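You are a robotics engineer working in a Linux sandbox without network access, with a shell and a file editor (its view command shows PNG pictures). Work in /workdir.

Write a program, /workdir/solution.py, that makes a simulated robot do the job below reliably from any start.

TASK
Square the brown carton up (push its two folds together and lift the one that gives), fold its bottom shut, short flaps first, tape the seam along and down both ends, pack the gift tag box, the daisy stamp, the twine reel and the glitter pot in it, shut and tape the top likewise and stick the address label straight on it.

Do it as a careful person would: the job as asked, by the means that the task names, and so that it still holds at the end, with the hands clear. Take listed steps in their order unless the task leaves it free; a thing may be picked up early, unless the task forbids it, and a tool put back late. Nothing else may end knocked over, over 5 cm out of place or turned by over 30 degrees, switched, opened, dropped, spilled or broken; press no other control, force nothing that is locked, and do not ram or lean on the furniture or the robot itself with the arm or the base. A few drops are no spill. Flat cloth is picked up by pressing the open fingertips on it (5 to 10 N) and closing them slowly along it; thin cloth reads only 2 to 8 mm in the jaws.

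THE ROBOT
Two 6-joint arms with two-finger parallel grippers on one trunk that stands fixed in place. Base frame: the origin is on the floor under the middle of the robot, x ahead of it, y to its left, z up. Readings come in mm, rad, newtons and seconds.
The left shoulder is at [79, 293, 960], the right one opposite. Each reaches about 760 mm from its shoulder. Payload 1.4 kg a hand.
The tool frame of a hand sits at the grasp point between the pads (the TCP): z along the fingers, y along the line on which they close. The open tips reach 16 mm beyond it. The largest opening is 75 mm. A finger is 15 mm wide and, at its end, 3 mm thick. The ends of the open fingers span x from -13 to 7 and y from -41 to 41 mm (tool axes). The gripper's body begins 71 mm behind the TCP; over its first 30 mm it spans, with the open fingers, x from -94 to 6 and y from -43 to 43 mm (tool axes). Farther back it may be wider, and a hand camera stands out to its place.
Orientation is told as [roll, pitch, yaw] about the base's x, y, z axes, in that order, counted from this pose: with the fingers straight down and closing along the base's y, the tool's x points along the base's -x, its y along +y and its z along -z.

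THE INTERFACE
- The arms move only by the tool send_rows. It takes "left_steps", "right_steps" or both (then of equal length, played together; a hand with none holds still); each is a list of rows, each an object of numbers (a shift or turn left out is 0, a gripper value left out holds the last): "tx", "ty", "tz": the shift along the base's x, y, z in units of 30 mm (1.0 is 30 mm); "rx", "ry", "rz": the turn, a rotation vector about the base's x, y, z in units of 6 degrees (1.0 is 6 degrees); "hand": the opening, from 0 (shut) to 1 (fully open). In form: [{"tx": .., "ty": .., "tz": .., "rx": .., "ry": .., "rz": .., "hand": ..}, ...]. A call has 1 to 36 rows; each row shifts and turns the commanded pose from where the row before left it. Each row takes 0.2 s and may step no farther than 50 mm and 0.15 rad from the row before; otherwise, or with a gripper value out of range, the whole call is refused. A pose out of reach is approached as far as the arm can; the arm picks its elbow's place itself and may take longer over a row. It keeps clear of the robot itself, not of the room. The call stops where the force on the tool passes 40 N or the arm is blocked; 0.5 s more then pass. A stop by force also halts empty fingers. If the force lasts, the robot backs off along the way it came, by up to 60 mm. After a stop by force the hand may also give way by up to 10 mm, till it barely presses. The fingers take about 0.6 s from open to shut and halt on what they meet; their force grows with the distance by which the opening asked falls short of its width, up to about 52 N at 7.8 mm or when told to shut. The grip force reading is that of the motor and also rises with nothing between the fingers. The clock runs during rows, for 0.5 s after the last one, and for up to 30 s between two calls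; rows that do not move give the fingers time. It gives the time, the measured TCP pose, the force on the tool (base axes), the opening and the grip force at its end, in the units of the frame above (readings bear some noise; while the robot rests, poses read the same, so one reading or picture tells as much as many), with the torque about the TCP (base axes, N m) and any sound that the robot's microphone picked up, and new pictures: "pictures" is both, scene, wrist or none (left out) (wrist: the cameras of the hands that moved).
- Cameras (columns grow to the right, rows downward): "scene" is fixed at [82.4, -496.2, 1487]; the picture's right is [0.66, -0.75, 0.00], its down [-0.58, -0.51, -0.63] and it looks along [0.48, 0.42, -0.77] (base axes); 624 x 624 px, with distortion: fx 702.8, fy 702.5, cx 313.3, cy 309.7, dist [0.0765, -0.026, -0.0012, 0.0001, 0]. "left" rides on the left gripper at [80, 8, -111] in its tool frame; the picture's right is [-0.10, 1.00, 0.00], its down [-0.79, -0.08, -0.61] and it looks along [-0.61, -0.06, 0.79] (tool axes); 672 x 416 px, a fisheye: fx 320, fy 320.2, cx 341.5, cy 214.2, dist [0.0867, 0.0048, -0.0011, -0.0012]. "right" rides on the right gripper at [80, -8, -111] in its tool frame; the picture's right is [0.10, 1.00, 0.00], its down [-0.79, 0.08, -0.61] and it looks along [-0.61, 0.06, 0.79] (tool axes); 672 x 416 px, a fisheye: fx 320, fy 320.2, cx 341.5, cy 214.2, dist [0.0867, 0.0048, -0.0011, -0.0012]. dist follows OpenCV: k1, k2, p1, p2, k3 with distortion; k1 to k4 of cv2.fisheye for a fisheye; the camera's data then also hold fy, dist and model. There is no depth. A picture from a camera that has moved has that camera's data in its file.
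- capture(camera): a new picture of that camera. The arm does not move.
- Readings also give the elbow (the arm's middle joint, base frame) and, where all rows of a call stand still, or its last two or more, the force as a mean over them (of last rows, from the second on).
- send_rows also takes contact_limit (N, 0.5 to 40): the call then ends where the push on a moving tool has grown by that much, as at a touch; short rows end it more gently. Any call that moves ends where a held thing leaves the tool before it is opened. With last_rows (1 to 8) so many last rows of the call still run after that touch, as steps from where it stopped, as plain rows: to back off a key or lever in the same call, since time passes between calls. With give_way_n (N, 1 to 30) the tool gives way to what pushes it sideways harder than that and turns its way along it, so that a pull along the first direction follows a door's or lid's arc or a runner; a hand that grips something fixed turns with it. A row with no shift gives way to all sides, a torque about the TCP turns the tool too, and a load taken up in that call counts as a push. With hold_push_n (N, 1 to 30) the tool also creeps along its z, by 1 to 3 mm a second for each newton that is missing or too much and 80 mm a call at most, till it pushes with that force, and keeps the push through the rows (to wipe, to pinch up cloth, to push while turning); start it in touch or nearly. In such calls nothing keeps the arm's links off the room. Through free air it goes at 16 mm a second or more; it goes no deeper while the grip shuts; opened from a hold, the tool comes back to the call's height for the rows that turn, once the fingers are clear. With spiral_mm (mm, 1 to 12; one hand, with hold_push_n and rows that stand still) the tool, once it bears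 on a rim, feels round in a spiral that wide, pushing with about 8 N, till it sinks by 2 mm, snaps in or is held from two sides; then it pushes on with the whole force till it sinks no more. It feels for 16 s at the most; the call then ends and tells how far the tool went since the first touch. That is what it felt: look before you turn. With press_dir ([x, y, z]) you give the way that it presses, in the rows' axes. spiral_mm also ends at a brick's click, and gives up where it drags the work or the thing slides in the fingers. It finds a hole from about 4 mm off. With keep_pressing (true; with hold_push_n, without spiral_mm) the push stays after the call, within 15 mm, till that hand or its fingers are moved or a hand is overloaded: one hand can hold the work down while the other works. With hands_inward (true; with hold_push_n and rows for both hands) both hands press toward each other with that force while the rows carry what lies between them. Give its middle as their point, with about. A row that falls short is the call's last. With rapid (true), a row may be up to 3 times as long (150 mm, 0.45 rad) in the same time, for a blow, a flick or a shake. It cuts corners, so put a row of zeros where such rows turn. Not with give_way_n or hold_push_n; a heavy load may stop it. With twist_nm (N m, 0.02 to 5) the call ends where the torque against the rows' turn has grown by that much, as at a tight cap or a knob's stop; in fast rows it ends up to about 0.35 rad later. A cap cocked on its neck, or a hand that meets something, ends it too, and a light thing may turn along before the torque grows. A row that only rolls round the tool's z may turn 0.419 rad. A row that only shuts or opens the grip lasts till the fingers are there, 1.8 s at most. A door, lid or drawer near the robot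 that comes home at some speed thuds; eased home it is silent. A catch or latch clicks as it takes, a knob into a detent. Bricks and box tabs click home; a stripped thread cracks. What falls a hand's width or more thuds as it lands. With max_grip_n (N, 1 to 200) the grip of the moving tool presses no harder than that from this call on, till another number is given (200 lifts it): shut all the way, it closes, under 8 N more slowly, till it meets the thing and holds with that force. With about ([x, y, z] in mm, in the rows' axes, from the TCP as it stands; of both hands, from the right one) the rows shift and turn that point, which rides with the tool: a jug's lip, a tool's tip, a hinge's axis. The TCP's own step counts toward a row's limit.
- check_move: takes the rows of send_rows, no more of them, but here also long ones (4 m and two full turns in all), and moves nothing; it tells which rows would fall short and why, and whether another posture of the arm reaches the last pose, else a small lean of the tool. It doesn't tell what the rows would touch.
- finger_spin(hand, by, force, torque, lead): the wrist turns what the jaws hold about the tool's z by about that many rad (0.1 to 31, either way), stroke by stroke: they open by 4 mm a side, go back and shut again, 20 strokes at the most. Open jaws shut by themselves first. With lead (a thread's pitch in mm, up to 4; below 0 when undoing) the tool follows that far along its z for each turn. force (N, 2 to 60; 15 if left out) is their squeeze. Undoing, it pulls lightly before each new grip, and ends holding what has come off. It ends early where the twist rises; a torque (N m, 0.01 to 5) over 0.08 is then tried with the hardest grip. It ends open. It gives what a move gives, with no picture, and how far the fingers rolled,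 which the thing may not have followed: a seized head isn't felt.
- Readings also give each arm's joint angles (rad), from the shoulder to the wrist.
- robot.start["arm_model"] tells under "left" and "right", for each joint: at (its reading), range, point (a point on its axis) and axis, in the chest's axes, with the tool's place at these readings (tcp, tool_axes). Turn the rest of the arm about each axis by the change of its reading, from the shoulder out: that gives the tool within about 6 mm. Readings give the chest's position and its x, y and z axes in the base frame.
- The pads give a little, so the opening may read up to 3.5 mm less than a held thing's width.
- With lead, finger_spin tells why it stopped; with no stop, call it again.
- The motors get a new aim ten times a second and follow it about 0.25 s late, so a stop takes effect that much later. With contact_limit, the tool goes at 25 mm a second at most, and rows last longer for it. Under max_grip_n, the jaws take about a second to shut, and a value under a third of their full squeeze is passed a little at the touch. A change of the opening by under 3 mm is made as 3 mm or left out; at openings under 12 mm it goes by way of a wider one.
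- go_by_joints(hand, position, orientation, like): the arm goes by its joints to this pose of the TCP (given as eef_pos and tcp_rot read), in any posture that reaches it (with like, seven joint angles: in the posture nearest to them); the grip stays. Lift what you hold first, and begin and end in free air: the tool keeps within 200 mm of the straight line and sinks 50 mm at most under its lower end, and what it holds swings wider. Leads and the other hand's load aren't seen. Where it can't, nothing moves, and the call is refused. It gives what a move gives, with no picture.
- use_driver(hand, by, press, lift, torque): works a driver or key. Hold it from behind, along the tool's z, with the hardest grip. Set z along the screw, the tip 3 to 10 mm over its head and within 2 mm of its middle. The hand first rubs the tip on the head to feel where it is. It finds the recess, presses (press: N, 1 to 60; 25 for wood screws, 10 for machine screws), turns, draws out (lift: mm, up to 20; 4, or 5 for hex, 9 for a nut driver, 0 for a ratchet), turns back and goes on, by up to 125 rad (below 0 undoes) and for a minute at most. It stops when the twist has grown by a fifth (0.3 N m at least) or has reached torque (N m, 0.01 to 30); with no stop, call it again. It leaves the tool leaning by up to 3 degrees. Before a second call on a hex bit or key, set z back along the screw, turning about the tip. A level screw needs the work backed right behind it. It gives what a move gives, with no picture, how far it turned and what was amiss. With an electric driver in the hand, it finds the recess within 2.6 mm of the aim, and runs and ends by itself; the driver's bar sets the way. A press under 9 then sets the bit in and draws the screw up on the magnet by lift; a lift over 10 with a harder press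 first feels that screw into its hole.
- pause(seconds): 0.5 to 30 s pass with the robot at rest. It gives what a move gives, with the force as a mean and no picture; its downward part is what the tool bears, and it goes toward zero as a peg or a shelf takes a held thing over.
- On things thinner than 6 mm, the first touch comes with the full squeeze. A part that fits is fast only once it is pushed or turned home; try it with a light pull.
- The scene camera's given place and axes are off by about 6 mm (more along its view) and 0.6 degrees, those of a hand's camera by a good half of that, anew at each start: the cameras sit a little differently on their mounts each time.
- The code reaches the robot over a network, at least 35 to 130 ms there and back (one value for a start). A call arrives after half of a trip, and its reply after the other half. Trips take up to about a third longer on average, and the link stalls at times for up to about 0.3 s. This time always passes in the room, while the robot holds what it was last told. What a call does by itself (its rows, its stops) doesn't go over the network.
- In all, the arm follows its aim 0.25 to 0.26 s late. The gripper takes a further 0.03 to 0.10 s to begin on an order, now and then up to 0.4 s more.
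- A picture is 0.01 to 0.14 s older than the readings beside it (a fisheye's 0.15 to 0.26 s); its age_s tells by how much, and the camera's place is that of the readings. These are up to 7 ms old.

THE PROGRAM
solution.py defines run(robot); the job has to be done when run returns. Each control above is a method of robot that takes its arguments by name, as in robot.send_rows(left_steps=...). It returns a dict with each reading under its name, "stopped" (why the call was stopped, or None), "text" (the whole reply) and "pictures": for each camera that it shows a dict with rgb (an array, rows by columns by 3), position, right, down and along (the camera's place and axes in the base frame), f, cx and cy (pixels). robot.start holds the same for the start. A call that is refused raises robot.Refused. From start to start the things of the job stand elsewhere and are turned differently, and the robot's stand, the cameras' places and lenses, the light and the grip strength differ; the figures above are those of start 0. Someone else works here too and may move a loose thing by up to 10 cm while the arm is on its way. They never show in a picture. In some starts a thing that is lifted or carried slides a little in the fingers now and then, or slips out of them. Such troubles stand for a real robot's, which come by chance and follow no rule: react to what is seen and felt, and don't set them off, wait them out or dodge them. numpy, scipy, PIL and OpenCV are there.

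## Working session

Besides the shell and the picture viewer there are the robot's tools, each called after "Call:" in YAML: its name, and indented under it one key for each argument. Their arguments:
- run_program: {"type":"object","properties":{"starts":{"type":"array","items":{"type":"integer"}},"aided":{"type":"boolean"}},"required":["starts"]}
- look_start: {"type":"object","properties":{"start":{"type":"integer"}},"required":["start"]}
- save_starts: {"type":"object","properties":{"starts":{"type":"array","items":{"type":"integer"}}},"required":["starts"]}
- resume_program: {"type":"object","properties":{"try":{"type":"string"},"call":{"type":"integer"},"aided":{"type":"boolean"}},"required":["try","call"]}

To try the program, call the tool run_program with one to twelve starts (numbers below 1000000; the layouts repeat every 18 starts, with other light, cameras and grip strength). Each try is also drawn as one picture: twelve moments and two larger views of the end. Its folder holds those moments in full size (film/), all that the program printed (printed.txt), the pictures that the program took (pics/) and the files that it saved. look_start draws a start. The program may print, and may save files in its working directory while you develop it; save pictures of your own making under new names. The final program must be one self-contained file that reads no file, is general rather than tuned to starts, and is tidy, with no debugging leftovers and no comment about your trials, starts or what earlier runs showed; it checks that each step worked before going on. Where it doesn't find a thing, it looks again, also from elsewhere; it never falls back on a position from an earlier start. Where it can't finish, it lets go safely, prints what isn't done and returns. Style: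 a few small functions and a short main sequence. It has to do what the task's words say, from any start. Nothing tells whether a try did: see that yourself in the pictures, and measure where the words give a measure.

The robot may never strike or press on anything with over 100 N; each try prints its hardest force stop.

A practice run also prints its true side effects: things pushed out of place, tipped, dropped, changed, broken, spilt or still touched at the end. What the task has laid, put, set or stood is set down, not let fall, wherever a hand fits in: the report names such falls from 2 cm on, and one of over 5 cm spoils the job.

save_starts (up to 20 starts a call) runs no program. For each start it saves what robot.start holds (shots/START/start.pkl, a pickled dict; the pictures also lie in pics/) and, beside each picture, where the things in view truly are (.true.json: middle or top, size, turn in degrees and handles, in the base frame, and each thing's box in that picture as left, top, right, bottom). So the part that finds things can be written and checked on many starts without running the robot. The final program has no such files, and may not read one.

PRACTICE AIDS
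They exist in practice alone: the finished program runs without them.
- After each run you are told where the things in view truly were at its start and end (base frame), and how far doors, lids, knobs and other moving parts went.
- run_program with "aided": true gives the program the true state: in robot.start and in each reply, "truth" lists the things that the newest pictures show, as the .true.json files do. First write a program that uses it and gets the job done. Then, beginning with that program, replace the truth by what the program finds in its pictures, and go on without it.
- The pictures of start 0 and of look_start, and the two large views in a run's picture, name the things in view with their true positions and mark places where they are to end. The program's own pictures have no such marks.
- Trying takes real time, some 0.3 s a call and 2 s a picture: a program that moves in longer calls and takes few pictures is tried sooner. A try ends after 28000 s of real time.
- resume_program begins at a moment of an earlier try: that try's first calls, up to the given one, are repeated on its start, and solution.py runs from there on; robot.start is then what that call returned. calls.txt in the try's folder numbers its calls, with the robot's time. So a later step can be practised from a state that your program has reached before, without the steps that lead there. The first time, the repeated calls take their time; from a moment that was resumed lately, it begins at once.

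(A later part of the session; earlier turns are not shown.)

```bash
cd /workdir && wc -l src/*.py && cat src/a_geom.py src/b_arm.py src/b_room.py
```

```text
   151 src/a_geom.py
   163 src/b_arm.py
   196 src/b_room.py
   233 src/c_rig.py
   160 src/d_mat.py
    79 src/e_cal.py
   147 src/e_find.py
    57 src/f_a_model.py
   168 src/f_b_see.py
   329 src/f_c_fold.py
   186 src/g_gun.py
    96 src/h_pack.py
    62 src/i_label.py
   264 src/y_job.py
    11 src/z_run.py
  2302 total
import copy
import itertools
import re

import cv2
import numpy as np
from scipy import ndimage, stats
from scipy.optimize import least_squares
from scipy.spatial import cKDTree
from scipy.spatial.transform import Rotation

TABLE = 740.0
X, Y, Z = np.eye(3)
DOWN = np.diag([-1.0, 1.0, -1.0])


class Trouble(Exception):
    """A step could not be done."""


# ---------------------------------------------------------------- geometry

def vec(*values):
    return np.array(values, float)


def unit(v):
    return v / np.linalg.norm(v, axis=-1, keepdims=True)


def turn(axis, degrees):
    """The rotation about an axis by one angle, or by each of many."""
    K, a = np.cross(np.eye(3), axis), np.radians(degrees)[..., None, None]
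    return np.eye(3) + np.sin(a) * K + (1 - np.cos(a)) * (K @ K)


def rotvec(R):
    return Rotation.from_matrix(R).as_rotvec()


def pose(p=(0, 0, 0), R=np.eye(3)):
    T = np.zeros(np.broadcast_shapes(np.shape(p)[:-1], R.shape[:-2]) + (4, 4))
    T[..., :3, :3], T[..., :3, 3], T[..., 3, 3] = R, p, 1
    return T


def inv(T):
    return np.linalg.inv(T)


def apply(T, points):
    return np.asarray(points, float) @ T[:3, :3].T + T[:3, 3]


def nudge(six):
    """The small motion given by a shift (mm) and a rotation vector (rad)."""
    return pose(six[:3], Rotation.from_rotvec(six[3:6]).as_matrix())


def flat_pose(x, y, degrees, z=TABLE):
    return pose(np.stack(np.broadcast_arrays(x, y, z), -1), turn(Z, degrees))


def heading(T):
    return np.degrees(np.arctan2(T[1, 0], T[0, 0]))


def wrap(degrees, period=360):
    return (degrees + period / 2) % period - period / 2


def between(A, B, share):
    R = Rotation.from_rotvec(share * rotvec(B[:3, :3] @ A[:3, :3].T)).as_matrix() @ A[:3, :3]
    return pose(A[:3, 3] + share * (B[:3, 3] - A[:3, 3]), R)


def slide(start, goal, shares):
    return np.array([between(start, goal, share) for share in shares])


def gap(A, B):
    """Distance (mm) and angle (degrees) from one pose to another."""
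    return vec(np.linalg.norm(B[:3, 3] - A[:3, 3]), np.degrees(np.linalg.norm(rotvec(B[:3, :3] @ A[:3, :3].T))))


def within(A, B, mm, degrees):
    return all(gap(A, B) < (mm, degrees))


class View:
    """A picture with the lens and the place of its camera."""

    def __init__(self, picture, T=None, gains=1):
        self.rgb = picture["rgb"]
        self.tint(gains)
        self.focal = vec(picture["f"], picture["fy"])
        self.centre = vec(picture["cx"], picture["cy"])
        self.dist = np.array(picture["dist"], float)
        self.fisheye = picture["model"] == "fisheye"
        axes = np.column_stack([picture[k] for k in ("right", "down", "along")])
        self.told = pose(picture["position"], Rotation.from_matrix(axes).as_matrix())
        self.T = self.told if T is None else T
        self.clear = np.ones(self.rgb.shape[:2], np.float32)

    def tint(self, gains):
        self.rgb = np.clip(self.rgb * np.float32(gains), 0, 255).astype(np.uint8)

    def cover(self, centres, radii):
        """Marks the parts of the picture that these balls hide."""
        for pixel, size in zip(self.project(centres), radii * self.focal[0] / np.linalg.norm(centres - self.T[:3, 3], axis=1)):
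            cv2.circle(self.clear, tuple(map(int, pixel)), int(size), 0, -1)

    def project(self, points, T=None):
        """Pixels of points; those behind the camera land far outside the picture."""
        p = apply(inv(self.T if T is None else T), points)
        x, y, z = p[..., 0], p[..., 1], p[..., 2]
        k = self.dist
        if self.fisheye:
            r = np.hypot(x, y) + 1e-9
            a = np.arctan2(r, z)
            s = a * (1 + k[0] * a**2 + k[1] * a**4 + k[2] * a**6 + k[3] * a**8) / r
            u, v, seen = x * s, y * s, a < 1.35
        else:
            x, y = x / np.maximum(z, 1), y / np.maximum(z, 1)
            r2 = x * x + y * y
            s = 1 + k[0] * r2 + k[1] * r2**2 + k[4] * r2**3
            u = x * s + 2 * k[2] * x * y + k[3] * (r2 + 2 * x * x)
            v = y * s + k[2] * (r2 + 2 * y * y) + 2 * k[3] * x * y
            seen = r2 < 1.2
        return np.where(seen[..., None], np.stack([u, v], -1) * self.focal + self.centre, -9999.0)

    def rays(self, pixels):
        K = vec(self.focal[0], 0, self.centre[0], 0, self.focal[1], self.centre[1], 0, 0, 1).reshape(3, 3)
        undistort = cv2.fisheye.undistortPoints if self.fisheye else cv2.undistortPoints
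        xy = undistort(np.asarray(pixels, float).reshape(-1, 1, 2), K, self.dist).reshape(-1, 2)
        return unit(np.column_stack([xy, np.ones(len(xy))])) @ self.T[:3, :3].T

    def at_height(self, pixels, z):
        d = self.rays(pixels)
        return self.T[:3, 3] + d * ((z - self.T[2, 3]) / d[:, 2:])

    def sample(self, image, points, T=None):
        px = self.project(points, T).astype(np.float32)
        px = px.reshape(px.shape[0], -1, 2)
        out = cv2.remap(image, px[..., 0], px[..., 1], cv2.INTER_LINEAR)
        return out.reshape(np.shape(points)[:-1] + image.shape[2:])

    def rectify(self, image, plane, xs, ys):
        """The image as it falls on the x-y plane of a frame: rows follow ys, columns xs."""
        gx, gy = np.meshgrid(xs, ys)
        return self.sample(image, apply(plane, np.stack([gx, gy, 0 * gx], -1)))


# ---------------------------------------------------------------- arms

LINKS = vec([0, 0, 0], [20, 0, 0], [0, 0, 264], [245, 0, 60], [74, 0, 0], [0, 0, 0])
AXES = vec(Z, Y, Y, Y, Z, X)
FLANGE = pose((166.3, 0, -44), vec([0, 0, 1], [0, 1, 0], [-1, 0, 0]))
LOW = vec(-2.5, -1.536, -1.536, -1.536, -1.536, -2.06)
HIGH = vec(2.5, 2.06, 1.483, 1.536, 1.536, 2.06)
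MASSES = vec(0, 1.3, 0.9, 0.46, 0.35, 0.8)
CENTRES = vec([0, 0, 0], [0, 0, 132], [125, 0, 55], [60, 0, 0], [10, 0, 0], [80, 0, 0])
SAG = np.radians([0.07, 0.07, 0.06, 0.3, 0.45, 0.45])
STIFFNESS = vec(80, 80, 80, 10, 10, 10)
FRICTION = np.radians([0.22, 0.55, 0.4, 0.4, 0.35, 0.35])
TIP = vec(-3, 0, 16)
# Spread of an arm's unknowns: joint offsets, camera mount, stand, sag.
SPREAD = np.r_[np.radians([0.4, 0.4, 0.4, 2.5, 2.5, 2.5]), [2.5] * 3, [0.005] * 3, 15, 15, 3, 0.001, 0.001, 0.006, SAG * 0.3]


class Arm:
    """One arm: its kinematics, the errors of its readings and the pose that it was last told."""

    def __init__(self, side):
        self.side = side
        self.sign = 1 if side == "right" else -1
        self.base = vec(60, -300 * self.sign, 960)
        self.aim = None
        self.opening = 1.0
        self.errors, self.gains = np.zeros(len(SPREAD)), 1
        self.goal, self.push, self.slack = None, np.zeros(3), np.zeros(6)
        self.unload()

    def unload(self):
        """Forgets what the hand holds: its name, the grip on it, where it was taken, the balls that cover it and its weight."""
        self.load = self.grip = self.taken_at = None
        self.held, self.weight, self.weight_at, self.point = np.zeros((0, 4)), 0.0, TIP, TIP

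    def read(self, reply):
        def get(name):
            return np.array(reply[f"{self.side}_{name}"], float)

        self.reading = pose(get("eef_pos"), Rotation.from_euler("xyz", get("tcp_rot")).as_matrix() @ DOWN)
        self.force, self.width = get("wrist_force"), float(get("gripper_width"))
        q = get("joint angles")
        self.q = vec(self.sign * q[0], q[1], q[3] - np.pi / 2, q[4], self.sign * (np.pi / 2 - q[5]), self.sign * q[6])
        if self.aim is None:
            self.aim = self.goal = self.reading
            self.wanted = self.q

    def frames(self, q):
        """The poses of the six links and of the tool."""
        out = [pose(self.base)]
        for k in range(6):
            out.append(out[-1] @ pose(LINKS[k], turn(AXES[k], np.degrees(q[..., k]))))
        return out[1:] + [out[-1] @ FLANGE]

    def joints(self, T):
        """Joint angles for tool poses, and their least distance from a limit (negative: out of reach)."""
        W = T @ inv(FLANGE)
        x, y, z = np.moveaxis(W[..., :3, 3] - self.base, -1, 0)
        yaw = np.arctan2(y, x)
        R = turn(Z, -np.degrees(yaw)) @ W[..., :3, :3]
        swing = np.arcsin(np.clip(R[..., 1, 0], -1, 1))
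        pitch = (np.arctan2(-R[..., 2, 0], R[..., 0, 0]) + np.pi / 2) % (2 * np.pi) - np.pi / 2
        roll = np.arctan2(-R[..., 1, 2], R[..., 1, 1])
        r, h = np.hypot(x, y) - 20 - 74 * np.cos(pitch), z + 74 * np.sin(pitch)
        upper, fore, span = 264.0, np.hypot(245, 60), np.hypot(r, h)
        bend = np.arccos(np.clip((span**2 - upper**2 - fore**2) / (2 * upper * fore), -1, 1))
        shoulder = np.arctan2(r, h) - np.arctan2(fore * np.sin(bend), upper + fore * np.cos(bend))
        elbow = bend - np.arctan2(245, 60)
        q = np.stack([yaw, shoulder, elbow, pitch - shoulder - elbow, swing, roll], -1)
        low, high = LOW + np.maximum(self.errors[:6], 0), HIGH + np.minimum(self.errors[:6], 0)
        return q, np.minimum(np.minimum(q - low, high - q).min(-1), (upper + fore - 2 - span) / 100)

    def weight_torques(self, q):
        frames = np.array(self.frames(q)[:6])
        centres = np.einsum("nij,nj->ni", frames[:, :3, :3], CENTRES) + frames[:, :3, 3]
        outer = np.triu(np.ones((6, 6))) * MASSES
        moments = outer @ centres - outer.sum(1)[:, None] * frames[:, :3, 3]
        return np.einsum("ni,nij,nj->n", np.cross(moments, -0.00981 * Z), frames[:, :3, :3], AXES)

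    def true(self, told=None, errors=None):
        """Where the tool really is when it reads the pose told."""
        e = self.errors if errors is None else errors
        q = self.joints(self.reading if told is None else told)[0]
        T = self.frames(q + e[:6] + (SAG + e[18:]) * self.weight_torques(q))[-1]
        return pose(self.base) @ nudge(e[12:18]) @ pose(-self.base) @ T

    def told(self, T):
        """The reading at which the tool really has the pose T."""
        told = T
        for _ in range(3):
            told = told @ inv(self.true(told)) @ T
        return told

    def torques(self, q):
        """The joint torques (N m) that the push and the thing held ask for."""
        return (self.levers(q, self.point) @ self.push + self.levers(q, self.weight_at) @ Z * self.weight) / 1000

    def command(self, T, push):
        """The pose to tell, so that the soft joints bring the tool to T and it pushes there with this force."""
        q = self.joints(self.told(T))[0]
        self.slack = np.clip(self.slack + 4 * (q - self.wanted), -FRICTION, FRICTION)
        self.goal, self.push, self.wanted = T, push, q
        if push.any():
            self.push = push * min(self.strength(q, unit(push)) / np.linalg.norm(push), 1)
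        return self.frames(q + self.slack + self.torques(q) * (1 / STIFFNESS + SAG))[-1]

    def levers(self, q, point):
        """How a point of the tool moves (mm) as each joint turns."""
        frames = np.stack(self.frames(q), -3)
        axes = np.einsum("...nij,nj->...ni", frames[..., :6, :3, :3], AXES)
        return np.cross(axes, (frames[..., 6:, :3, :3] @ point + frames[..., 6:, :3, 3]) - frames[..., :6, :3, 3])

    def strength(self, q, way):
        """The hardest push (N) for which the hand does not trail its command so far that the arm counts as blocked."""
        turns = self.levers(q, self.point) @ way * (1 / STIFFNESS + SAG) / 1000
        give = np.linalg.norm(np.einsum("...n,...ni->...i", turns, self.levers(q, np.zeros(3))), axis=-1)
        return 60 / np.maximum(give - 3.1, 2.05)

    def accept(self):
        """Takes the place at which the hand has come to rest in free air as the one that was asked for."""
        self.goal, self.push = self.now(), np.zeros(3)
        self.wanted = self.joints(self.told(self.goal))[0]
        self.aim = self.command(self.goal, self.push)

    def now(self):
        """Where the tool really is, with the give of the links under its load."""
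        return self.true(self.frames(self.q - SAG * self.torques(self.q))[-1])

    def lag(self, but=np.zeros(3)):
        """How far the working point is short of its goal, and the further push that would take it there, but for their parts along a direction."""
        levers, rest = self.levers(self.q, self.point), np.eye(3) - np.outer(but, but)
        short = rest @ (apply(self.goal, self.point) - apply(self.now(), self.point))
        return short, rest @ np.linalg.solve(levers.T * (1 / STIFFNESS + SAG) @ levers / 1000 + np.eye(3), short)

    def camera(self, view, reading, errors=None):
        e = self.errors if errors is None else errors
        return self.true(reading, e) @ inv(reading) @ view.told @ nudge(e[6:12])

    def margin(self, T):
        return self.joints(T)[1]

    def bearing(self, p):
        return np.degrees(np.arctan2(p[1] - self.base[1], p[0] - self.base[0]))


def facing(along, camera_side):
    """The tool's axes with the fingers along one direction and the camera on the given side."""
    z = unit(vec(*along))
    x = unit(camera_side - z * (z @ camera_side))
    return np.column_stack([x, np.cross(z, x), z])


def tip_at(point, R):
    return pose(point - R @ TIP, R)


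def touch(points, normals, R):
    """Poses in which the end of the shut fingers lies on surfaces, and how steeply the fingers' sides rise from them."""
    x, y, z = np.moveaxis(np.einsum("...ij,...i->...j", R, normals), -1, 0)
    corner = np.stack([10 * np.tanh(5 * x), 3 * np.tanh(5 * y), 0 * z], -1)
    return tip_at(points + np.einsum("...ij,...j->...i", R, corner), R), -z - 0.75 * np.maximum(x, 0) - 0.2 * np.abs(y)


# ---------------------------------------------------------------- keeping clear

# Balls (x, y, z, radius) that cover the arm: one open finger, the hand, the wrist and the two long links.
FINGER = vec([-7, 2, 13, 3], [3, 2, 13, 3], [-13, 3, 3, 4], [2, 3, 3, 5], [-21, 5, -9, 6], [1, 5, -9, 6], [-10, 6, -16, 7],
             [-33, 7, -25, 8], [-1, 7, -25, 8], [-18, 8, -32, 9], [-48, 10, -42, 11], [-3, 10, -42, 11], [-26, 12, -52, 13],
             [-80, 13, -62, 14], [-56, 14, -62, 15], [-6, 14, -62, 15])
HAND = vec(*[[x, y, -78, 18] for x in (-79, -44, -9) for y in (-30, 0, 30)], [-84, 0, -102, 16], [-44, 0, -108, 31], [-44, 0, -138, 31],
           [0, 0, -124, 9], [20, 0, -124, 9], [40, 0, -124, 9], [60, 0, -124, 9], [87, 0, -123, 22])
WRIST = vec([0, 0, 0, 42], [45, 0, 10, 42], [55, 0, 65, 45])
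FOREARM = vec([0, 0, 0, 50], [60, 0, 55, 40], [120, 0, 60, 38], [180, 0, 60, 38])
UPPER_ARM = vec([0, 0, 70, 45], [0, 0, 135, 45], [0, 0, 200, 45])

# Boxes (two corners each) that cover the things, each in its own frame. The table and the room have the mat's frame.
TABLE_EDGE = -245
SHAPES = {"table": [((TABLE_EDGE, -900, -200), (500, 640, 0))],
          "room": [((-1500, 630, -700), (700, 900, 1500)), ((70, 400, 0), (330, 630, 130)), ((130, -700, 0), (400, -430, 100))],
          "trunk": [((-300, -400, 0), (170, 400, 900)), ((-900, -900, 1380), (1200, 900, 1900))],
          "leaflet": [((0, -230, 0), (150, 230, 360))], "tray": [((-92, -92, 0), (92, 92, 14))],
          "feeder": [((-34, -62, -75), (88, 62, 1))], "label": [((-57, -38, -2), (0, 38, 3))],
          "gun": [((-153, -27, -29), (-20, -5, 16)), ((-15, -33, -29), (89, 64, 29)), ((80, -60, -29), (154, 30, 27))],
          "gift tag box": [((-35, -22.5, 0), (35, 22.5, 28))], "daisy stamp": [((-25, -18, 0), (25, 18, 25))],
          "twine reel": [((-20, -20, 0), (20, 20, 34))], "glitter pot": [((-18, -18, 0), (18, 18, 34))]}


def balls(arm, q, opening=None):
    """Centres and radii of the balls that cover an arm and what it holds."""
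    parts = {6: np.vstack([FINGER, FINGER * (1, -1, 1, 1), HAND, arm.held]), 3: WRIST, 2: FOREARM, 1: UPPER_ARM}
    frames = arm.frames(q)
    centres = [part[:, :3] @ np.swapaxes(frames[k][..., :3, :3], -1, -2) + frames[k][..., None, :3, 3] for k, part in parts.items()]
    apart = 37.5 * np.asarray(arm.opening if opening is None else opening)[..., None, None] * frames[6][..., None, :3, 1]
    centres[0][..., :32, :] += apart * np.repeat((1, -1), 16)[:, None]
    return np.concatenate(centres, -2), np.concatenate([part[:, 3] for part in parts.values()])


def block(T, low, high):
    """A box between two corners in a frame."""
    low, high = vec(*low), vec(*high)
    return inv(T @ pose((low + high) / 2)).astype(np.float32), np.abs(high - low).astype(np.float32) / 2


def blocks_of(name, T):
    return [block(T, low, high) for low, high in SHAPES[name]]


def distances(points, blocks):
    """Signed distance of each point from the nearest block."""
    points, least = points.astype(np.float32), np.float32(1e3)
    for T, half in blocks:
        beyond = np.abs(points @ np.swapaxes(T[..., :3, :3], -1, -2) + T[..., None, :3, 3]) - half
        outside = np.maximum(beyond, 0)
        deepest = np.maximum(np.maximum(beyond[..., 0], beyond[..., 1]), beyond[..., 2])
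        least = np.minimum(least, np.sqrt(np.einsum("...i,...i", outside, outside)) + np.minimum(deepest, 0))
    return least


def arm_blocks(arm, T=None, opening=None):
    """Blocks that cover an arm, for the other one to avoid."""
    frames = arm.frames(arm.joints(arm.goal if T is None else T)[0])
    wide = 37.5 * (arm.opening if opening is None else opening)
    return [block(frames[6], (-25, -wide - 8, -12), (8, wide + 8, 16)), block(frames[6], (-55, -wide - 20, -45), (8, wide + 20, -12)),
            block(frames[6], (-94, -wide - 30, -112), (8, wide + 30, -45)), block(frames[6], (-75, -30, -166), (-13, 30, -112)),
            block(frames[6], (-13, -20, -142), (105, 20, -104)), block(frames[3], (-38, -38, -38), (98, 38, 105)),
            block(frames[2], (-40, -38, 0), (245, 38, 98)), block(frames[1], (-45, -45, 0), (45, 45, 300))]


def room_left(arm, q, blocks, opening=None, touching=False):
    """The least gap between an arm and the blocks. At work, the fingertips may touch and the rest needs ever more room."""
    centres, radii = balls(arm, q, opening)
    if touching:
        radii = radii + np.r_[np.tile(np.clip((4 - FINGER[:, 2]) * 0.1, -8, 6) - 12 * (FINGER[:, 2] > 0), 2), np.full(len(radii) - 32, 6)]
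    return (distances(centres, blocks) - radii).min(-1)


def orientations(step=15):
    """Tool axes in all directions that point level or downward, each at all rolls."""
    leans = [turn(Z, spin) @ turn(Y, -lean) @ turn(Z, -spin) for lean in range(0, 106, step * 2 // 3)
             for spin in np.linspace(0, 360, int(360 / step * np.sin(np.radians(lean))) + 1, endpoint=False)]
    return (np.array(leans)[:, None] @ turn(Z, np.arange(0, 360, step)) @ DOWN).reshape(-1, 3, 3)


ORIENTATIONS = orientations()
DOWNWARD = ORIENTATIONS[ORIENTATIONS[:, 2, 2] < -0.3]
STEEP = ORIENTATIONS[touch(Z, Z, ORIENTATIONS)[1] > 0.3]
TURNS, NEIGHBOURS = cKDTree(DOWNWARD.reshape(-1, 9)).query(DOWNWARD.reshape(-1, 9), 19)
TURNS = 15 * TURNS**2


def rate(arm, paths, blocks, opening=None, touching=True):
    """Marks for paths (path, step, pose) by their distance from the joints' limits and from things: below 0 is no good."""
    q, margin = arm.joints(paths)
    marks = (margin.min(1) - 0.04) * 60
    marks[np.abs(np.diff(q, axis=1)).max((1, 2), initial=0) > 1.5] = -99
    good = marks > (0 if (marks > 1).sum() > 20 else -2)
    marks[~good] -= 50
    if good.any():
        gaps = room_left(arm, q[good], blocks, opening, touching).min(1)
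        worst = np.minimum(marks[good], gaps)
        marks[good] = np.where(worst < 0, worst, 1 / (1 / (np.abs(marks[good]) + 1e-3) + 1 / (np.abs(gaps) + 1e-3) + 0.05))
    return marks


def route(arm, goal, blocks, want=30):
    """Joint angles on a clear way from where the arm is to the goal: direct, or by one or two places in between."""
    start, end = arm.joints(arm.goal)[0], arm.joints(goal)[0]
    ends = room_left(arm, np.array([start, end]), blocks)
    spread = 0

    def clear(a, b, count=70):
        q = a[..., None, :] + np.linspace(0, 1, count)[:, None] * (b - a)[..., None, :]
        need = np.minimum(*[least - 2 + 90 * (1 - spread) * np.abs(q - at).max(-1) for least, at in zip(ends, (start, end))])
        return (room_left(arm, q, blocks) > np.minimum(need, want * (1 - spread))).all(-1)

    if clear(start, end):
        return [end]
    rng = np.random.default_rng(0)
    for spread in (0.1, 0.2, 0.3, 0.45, 0.6, 0.75):
        hands = arm.frames(start + rng.choice((0, 0, 0.2, 0.5, 0.8, 1, 1), (240, 1)) * (end - start))[-1]
        lifts = rng.normal(0, 100 * spread, (240, 3)) + rng.random((240, 1)) * (120 + 300 * spread) * Z
        turns = Rotation.from_rotvec(rng.normal(0, spread, (240, 3))).as_matrix()
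        vias, margin = arm.joints(pose(lifts) @ hands @ pose(-60 * rng.random((240, 1)) * Z, turns))
        vias = vias[margin > 0.08]
        vias = vias[room_left(arm, vias, blocks) > want * (1 - spread)]
        firsts, lasts = vias[clear(start, vias, 15)], vias[clear(vias, end, 15)]
        ways = [(a, b) for a in firsts for b in lasts]
        ways.sort(key=lambda way: np.linalg.norm(np.diff([start, *way, end], axis=0) * (2, 2, 2, 1, 1, 0.5), axis=1).sum())
        for a, b in ways[:80]:
            if clear(a, b, 15) and clear(a, b) and clear(start, a) and clear(b, end):
                return [a, b, end]
    raise Trouble(f"the {arm.side} arm found no clear way")


# A plan is (merit, mark, path): the mark tells how much room the path leaves, the merit also counts what it costs.

def best(arm, paths, blocks, opening, cost=0):
    """The plan for the best of many paths for a hand at work."""
    marks = rate(arm, paths, blocks, opening)
    merits = np.where(marks > 0, 100 + marks - cost, marks - np.asarray(cost) / 10)
    k = np.argmax(merits)
    return merits[k], marks[k], paths[k]


def cheapest(costs, stiffness):
    """The total cost and the chain of neighbouring tool axes, one a step, that costs least."""
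    totals, sources = costs[:, 0], []
    for cost in costs.T[1:]:
        ways = totals[NEIGHBOURS] + stiffness * TURNS
        sources.append(np.take_along_axis(NEIGHBOURS, ways.argmin(1)[:, None], 1)[:, 0])
        totals = ways.min(1) + cost
    chosen = [totals.argmin()]
    for source in reversed(sources):
        chosen.insert(0, source[chosen[0]])
    return totals.min(), chosen


def smoothest(arm, poses, blocks, opening, costs, stiffness=1):
    """The plan that takes at each step one of the poses (axes, step), keeping clear and turning little."""
    steps = np.arange(poses.shape[1])
    blocks = [[(T[k] if T.ndim > 2 else T, half) for T, half in blocks] for k in steps]
    marks = np.column_stack([rate(arm, poses[:, k:k + 1], blocks[k], opening) for k in steps])
    costs = costs + np.where(marks > 0, 10 / (np.abs(marks) + 0.5), 30 - 20 * marks)
    for _ in range(25):
        total, chosen = cheapest(costs, stiffness)
        path, marked = poses[chosen, steps], marks[chosen, steps]
        turns = {k: rate(arm, slide(poses[chosen[k - 1], k], path[k], (0.3, 0.7))[None], blocks[k], opening)[0] for k in steps[1:] if chosen[k] != chosen[k - 1]}
        cuts = [k for k, mark in turns.items() if mark < 0.7 * marked[k - 1:k + 1].min()]
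        if not cuts or marked.min() < -3:
            break
        for k in cuts:
            costs[chosen[k - 1:k + 1], (k - 1, k)] += 2
    return 100 - total - 10 * len(cuts), min([*marked, *turns.values()]), path


def near(wanted, degrees):
    """The tool axes within an angle of the wanted ones, and how far off each is."""
    offs = np.degrees(np.linalg.norm(rotvec(ORIENTATIONS @ wanted.T), axis=1))
    return np.concatenate([[wanted], ORIENTATIONS[offs < degrees]]), np.r_[0, offs[offs < degrees]]


def weakness(arm, T, push, way=-Z):
    """By how many newtons a hand in these poses falls short of pushing so hard."""
    return np.maximum(push - arm.strength(arm.joints(T)[0], way), 0)


def above(arm, T, height, most=15):
    """Poses so much higher, leaning outward as far as the arm needs, up to so many degrees."""
    out = T[..., :3, 3] - arm.base
    leans = Rotation.from_rotvec((np.radians(np.linspace(0, most, 4))[:, None] * unit(np.cross(out, Z))[..., None, :]).reshape(-1, 3)).as_matrix()
    poses = pose(T[..., None, :3, 3] + height * Z, leans.reshape(T.shape[:-2] + (4, 3, 3)) @ T[..., None, :3, :3])
    least = np.minimum(arm.margin(poses), 0.11).argmax(-1)
    return np.take_along_axis(poses, least[..., None, None, None], -3)[..., 0, :, :]


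def lifted(T):
    return pose(40 * Z) @ T @ pose(-20 * Z)
```

```bash
cd /workdir && cat src/c_rig.py src/f_a_model.py
```

```text
# ---------------------------------------------------------------- moving

def row(A, B, opening):
    step = [*(B[:3, 3] - A[:3, 3]) / 30, *np.degrees(rotvec(B[:3, :3] @ A[:3, :3].T)) / 6, opening]
    return dict(zip(("tx", "ty", "tz", "rx", "ry", "rz", "hand"), map(float, step)))


def with_push(goal):
    return goal if isinstance(goal, tuple) else (goal, np.zeros(3))


class Rig:
    """The robot with both arms, and what it knows of the room."""

    def __init__(self, robot):
        self.robot = robot
        self.left, self.right = self.arms = Arm("left"), Arm("right")
        self.mat = self.scene_camera = self.carton = None
        self.or_else, self.unsure = [], []  # Other ways in which the carton may have come to lie, and flaps to be measured anew.
        self.places, self.homes, self.packed, self.sounds = {}, {}, {}, ""
        self.least, self.gains = -2.5, 1
        self.take(robot.start)

    def take(self, reply):
        self.reply = reply
        self.sounds += "".join(line for line in reply["text"].splitlines() if line.startswith("heard:"))
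        for arm in self.arms:
            arm.read(reply)

    def expect(self, fact, otherwise):
        if not fact:
            raise Trouble(otherwise)

    def adopt(self, arm, merit, mark, path):
        """The path of a plan, if it leaves room enough."""
        note("plan", arm.side, round(merit, 1), round(mark, 1))
        if mark < self.least:
            raise Trouble(f"the {arm.side} hand cannot get at its work")
        return path

    def choose(self, arm, paths, things, opening, cost=0, but=()):
        return self.adopt(arm, *best(arm, paths, self.fixtures(*things, but=but), opening, cost))

    def either(self, plans):
        """The arm that has the better plan, and its path."""
        arm = max(plans, key=lambda arm: plans[arm][0])
        return arm, self.adopt(arm, *plans[arm])

    def play(self, tracks, **options):
        """Sends poses, one a row, for one or both arms. Returns why it was stopped, if it was."""
        aims = {arm: [arm.aim] for arm in tracks}
        for poses in zip(*tracks.values()):
            n = int(np.max([gap(aims[arm][-1], T) / vec(48, 8.3) for arm, T in zip(tracks, poses)])) + 1
            for arm, T in zip(tracks, poses):
                aims[arm] += list(slide(aims[arm][-1], T, np.arange(1, n + 1) / n))
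        for first in range(0, len(aims[arm]) - 1, 36):
            parts = {arm: aims[arm][first:first + 37] for arm in tracks}
            rows = {arm.side + "_steps": [row(A, B, arm.opening) for A, B in zip(part, part[1:])] for arm, part in parts.items()}
            self.take(self.robot.send_rows(**rows, **options))
            short = re.search(r"out of reach.*?row (\d+)", self.reply["text"])
            for arm, part in parts.items():
                arm.aim = part[int(short[1]) - 1 if short else -1]
            if self.reply["stopped"]:
                note("STOPPED", self.reply["stopped"])
                for arm in self.arms:
                    arm.push = np.zeros(3)
                    arm.accept()
                    arm.aim = arm.reading
                return self.reply["stopped"]
            if short:
                note("STOPPED", "short", [gap(arm.aim, aims[arm][-1]) for arm in tracks])
                return None if all(within(arm.aim, aims[arm][-1], 35, 12) for arm in tracks) else "out of reach"
        return None

    def follow(self, paths, speed=30, **options):
        """Moves arms through true poses, each alone or with the force to push with, at speed mm a row."""
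        tracks = {arm: [] for arm in paths}
        for goals in zip(*[map(with_push, path) for path in paths.values()]):
            far = np.max([(*gap(arm.goal, T), np.linalg.norm(push - arm.push)) for arm, (T, push) in zip(paths, goals)], axis=0)
            n = int(max(far[0] / speed, far[1] / min(speed / 3, 6.5), far[2] / min(speed / 2.5, 3))) + 1
            for arm, (T, push) in zip(paths, goals):
                start, before = arm.goal, arm.push
                tracks[arm] += [arm.command(between(start, T, k / n), before + (push - before) * k / n) for k in range(1, n + 1)]
        return self.play(tracks, **options)

    def go(self, paths, speed=30, **options):
        """Like follow, where a stop means that something went wrong."""
        stopped = self.follow(paths, speed, **options)
        self.expect(not stopped, f"a hand was stopped: {stopped}")

    def move(self, goals, speed=30, within=None):
        """Moves hands through free air, and goes on correcting till they are within so many mm."""
        for _ in range(4):
            self.go({arm: [T] for arm, T in goals.items()}, speed)
            for arm in goals:
                arm.accept()
            if not within or all(gap(arm.goal, T)[0] < within for arm, T in goals.items()):
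                break

    def work(self, paths, speed=10, within=5, most=7, helper=None, across=False):
        """Follows paths of (pose, push) against a resistance. Each push but the helper's is mended by up to so many newtons
        as its hand lags, or as it lags across the push."""
        extras = {arm: np.zeros(3) for arm in paths}
        for goals in zip(*paths.values()):
            for attempt in range(3):
                stopped = self.follow({arm: [(T, push + extras[arm])] for arm, (T, push) in zip(paths, goals)}, speed)
                self.expect(attempt < 2 or not stopped, f"a hand was stopped at work: {stopped}")
                lags = {arm: arm.lag(unit(push) if across else 0 * push) for arm, (_, push) in zip(paths, goals) if arm is not helper}
                for arm, (_, more) in lags.items():
                    extra = extras[arm] + (0.5 if across else 0.8) * more
                    extras[arm] = extra / max(np.linalg.norm(extra) / most, 1) * (not stopped)
                if not stopped and all(np.linalg.norm(short) < within for short, _ in lags.values()):
                    break
            self.expect(all(np.linalg.norm(short) < 45 for short, _ in lags.values()), "a hand has lost its work")
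            brief(self, *[x for arm in paths for x in (arm.side[0], arm.lag()[0], arm.push)])

    def worked_on(self, angles):
        """Notes the angles at which upper flaps should come to rest."""
        self.carton.folds.update({(*flap, 1): angle for flap, angle in angles.items()})
        self.unsure = list(angles)

    def other(self, arm):
        return self.arms[arm is self.left]

    def fixtures(self, *things, but=()):
        """The blocks of the room, with these further ones."""
        return [part for name, T in self.places.items() if name not in but for part in blocks_of(name, T)] + list(things)

    def around(self, arm, *things):
        """All that an arm has to keep clear of on its way: the room, the carton, the other arm and these blocks."""
        return self.fixtures(*arm_blocks(self.other(arm)), *(self.carton.blocks() if self.carton else ()), *things)

    def travel(self, arm, goal, things=(), speed=40, within=None):
        """Takes a hand to a pose by a clear way."""
        q, path = arm.joints(arm.goal)[0], []
        for via in route(arm, goal, self.around(arm, *things)):
            count = int(np.abs(via - q).max() / 0.04) + 1
            poses = arm.frames(q + (via - q) * np.linspace(0, 1, count + 1)[1:, None])[-1]
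            for T, following in zip(poses, [*poses[1:], None]):
                far = following is None or gap(path[-1] if path else arm.goal, following) / vec(speed, 6.5)
                if np.max(far) >= 1:
                    path.append(T)
            q, path = via, path + path[-1:]
        self.go({arm: path}, speed)
        arm.accept()
        if within and gap(arm.goal, goal)[0] > within:
            self.move({arm: goal}, within=within)

    def grip(self, openings, rows=3, **options):
        for arm, opening in openings.items():
            arm.opening = opening
        self.play({arm: [arm.aim] * rows for arm in openings}, **options)

    def wait(self, seconds):
        self.take(self.robot.pause(seconds=seconds))

    def park(self, arm, out=0):
        self.travel(arm, pose(arm.base, turn(Z, -arm.sign * out)) @ pose((210, 0, 50), turn(Y, -15) @ DOWN), speed=45)

    def rest(self, *arms):
        """Takes hands out of the way: to a clear place on their own side, where they hide the least from the scene camera."""
        outs = np.arange(125, -21, -5)
        watched = apply(self.mat, [*itertools.product(range(-230, 91, 80), range(-380, 381, 40), (0, 170))])
        for arm in arms:
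            poses = pose(arm.base, turn(Z, -arm.sign * outs)) @ pose((220, 0, 70), turn(Y, -20) @ DOWN)
            rooms = room_left(arm, arm.joints(poses)[0], self.around(arm))
            hides = vec(*[hidden(self.scene_camera[:3, 3], watched, arm_blocks(arm, T, 1)).mean() for T in poses])
            goal = poses[np.argmax(np.minimum(rooms, 30) - 30 * ndimage.maximum_filter1d(hides, 3) - np.abs(outs - 65 - 25 * arm.sign) / 50)]
            if not within(arm.goal, goal, 30, 10):
                self.travel(arm, goal)

    def look(self, arm=None):
        """A picture of the scene camera or of a hand's camera, with the arms marked in it."""
        if arm is None:
            view = View(self.robot.capture(camera="scene")["pictures"]["scene"], self.scene_camera, self.gains)
        else:
            self.wait(0.5)
            view = View(self.robot.capture(camera=arm.side)["pictures"][arm.side], gains=arm.gains)
            view.T = arm.camera(view, arm.reading)
        for each in self.arms:
            centres, radii = balls(each, each.joints(each.now())[0], each.width / 75)
            apart = np.linalg.norm(centres - view.T[:3, 3], axis=1) > 3 * radii + 45
            view.cover(centres[apart], radii[apart] + (1 if each is arm else 5))
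        return view


class Rehearsal(Rig):
    """A copy of the rig that only imagines its moves, and keeps the worst mark of its plans."""

    def __init__(self, rig, least):
        vars(self).update(copy.deepcopy({**vars(rig), "robot": None, "reply": None}), least=least, worst=99)

    def adopt(self, arm, merit, mark, path):
        self.worst = min(self.worst, mark)
        return super().adopt(arm, merit, mark, path)

    def follow(self, paths, *_, **__):
        for arm, path in paths.items():
            arm.goal = with_push(path[-1])[0]
            arm.q = arm.joints(arm.told(arm.goal))[0]

    def move(self, goals, *_, **__):
        self.follow({arm: [T] for arm, T in goals.items()})

    def travel(self, arm, goal, things=(), **_):
        route(arm, goal, self.around(arm, *things))
        self.move({arm: goal})

    def skip(self, *_, **__):
        pass

    work = follow
    play = wait = expect = skip


def rehearsed(rig, options, step, enough=1.5):
    """The first of the options with which a step goes well in thought, or else the one with which it goes best."""
    least, chosen = rig.least + 1, None
    for option in options:
        trial = Rehearsal(rig, least)
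        try:
            step(trial, option)
        except Trouble:
            continue
        least, chosen = trial.worst, option
        if least > enough:
            break
    if chosen is None:
        raise Trouble("there is no place where the hands can do the work")
    note("rehearsed", step.__name__, [k for k, option in enumerate(options) if option is chosen], round(least, 1))
    return chosen


# ---------------------------------------------------------------- the carton

HALF = vec(78.5, 108.5, 51)
BOARD, FLAP, SLOT, TOP = 3.5, 76.0, 6.0, 53.0
FLAT, OPENED = -86.5, -48.5
UNSQUARED = (FLAT, -77, -67, -57.5, OPENED, -40)
PANELS = list(itertools.product(("short", "long"), (1, -1)))


class Carton:
    """The opened carton. Its frame sits in the middle: x across the seam, y along it, z to the end that is worked on."""

    def __init__(self, T, shear=0.0, folds=None):
        self.T, self.shear = T, shear
        self.folds = folds or {(kind, side, end): 0.0 for kind, side in PANELS for end in (1, -1)}

    def moved(self, T=None, shear=None):
        return Carton(self.T if T is None else T, self.shear if shear is None else shear, dict(self.folds))

    def stands(self):
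        return abs(self.T[2, 2]) > 0.5

    def is_tube(self):
        return max(self.folds.values()) < 20

    def wall(self, kind, side):
        """A wall's frame: x along it, y out of its outer face, z to the end that is worked on."""
        slant = turn(Z, self.shear)
        if kind == "short":
            return self.T @ pose(side * (HALF[1] - BOARD / 2) * Y, slant @ turn(Z, 90 - 90 * side))
        return self.T @ pose(slant @ X * side * (HALF[0] - BOARD / 2), turn(Z, -90 * side))

    def flap(self, kind, side, angle=None, end=1):
        """A flap's frame: x along its crease, y out of its outer face, z to its free edge."""
        crease = pose((HALF[2] - 4 * (kind == "short")) * Z, turn(X, self.folds[kind, side, end] if angle is None else angle))
        return self.wall(kind, side) @ pose(R=turn(Y, 90 - 90 * end)) @ crease

    def blocks(self, but=()):
        parts = []
        for kind, side in PANELS:
            wall = vec(HALF[0], BOARD / 2, HALF[2] - 4) if kind == "short" else vec(HALF[1], BOARD / 2, HALF[2])
            parts.append(block(self.wall(kind, side), -wall, wall))
            parts += [block(self.flap(kind, side, end=end), (SLOT - wall[0], -BOARD / 2, 0), (wall[0] - SLOT, BOARD / 2, FLAP))
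                      for end in (1, -1) if (kind, side, end) not in but]
        return parts


def lying(front, shear):
    """The carton on its side, given the place of the wall that lies on the mat."""
    return Carton(front @ pose(BOARD / 2 * Z, turn(Y, -90)) @ pose(turn(Z, shear) @ X * (HALF[0] - BOARD / 2)), shear)


def underside(carton):
    """The place of the wall on which a lying carton rests."""
    return carton.T @ inv(lying(np.eye(4), carton.shear).T)
```

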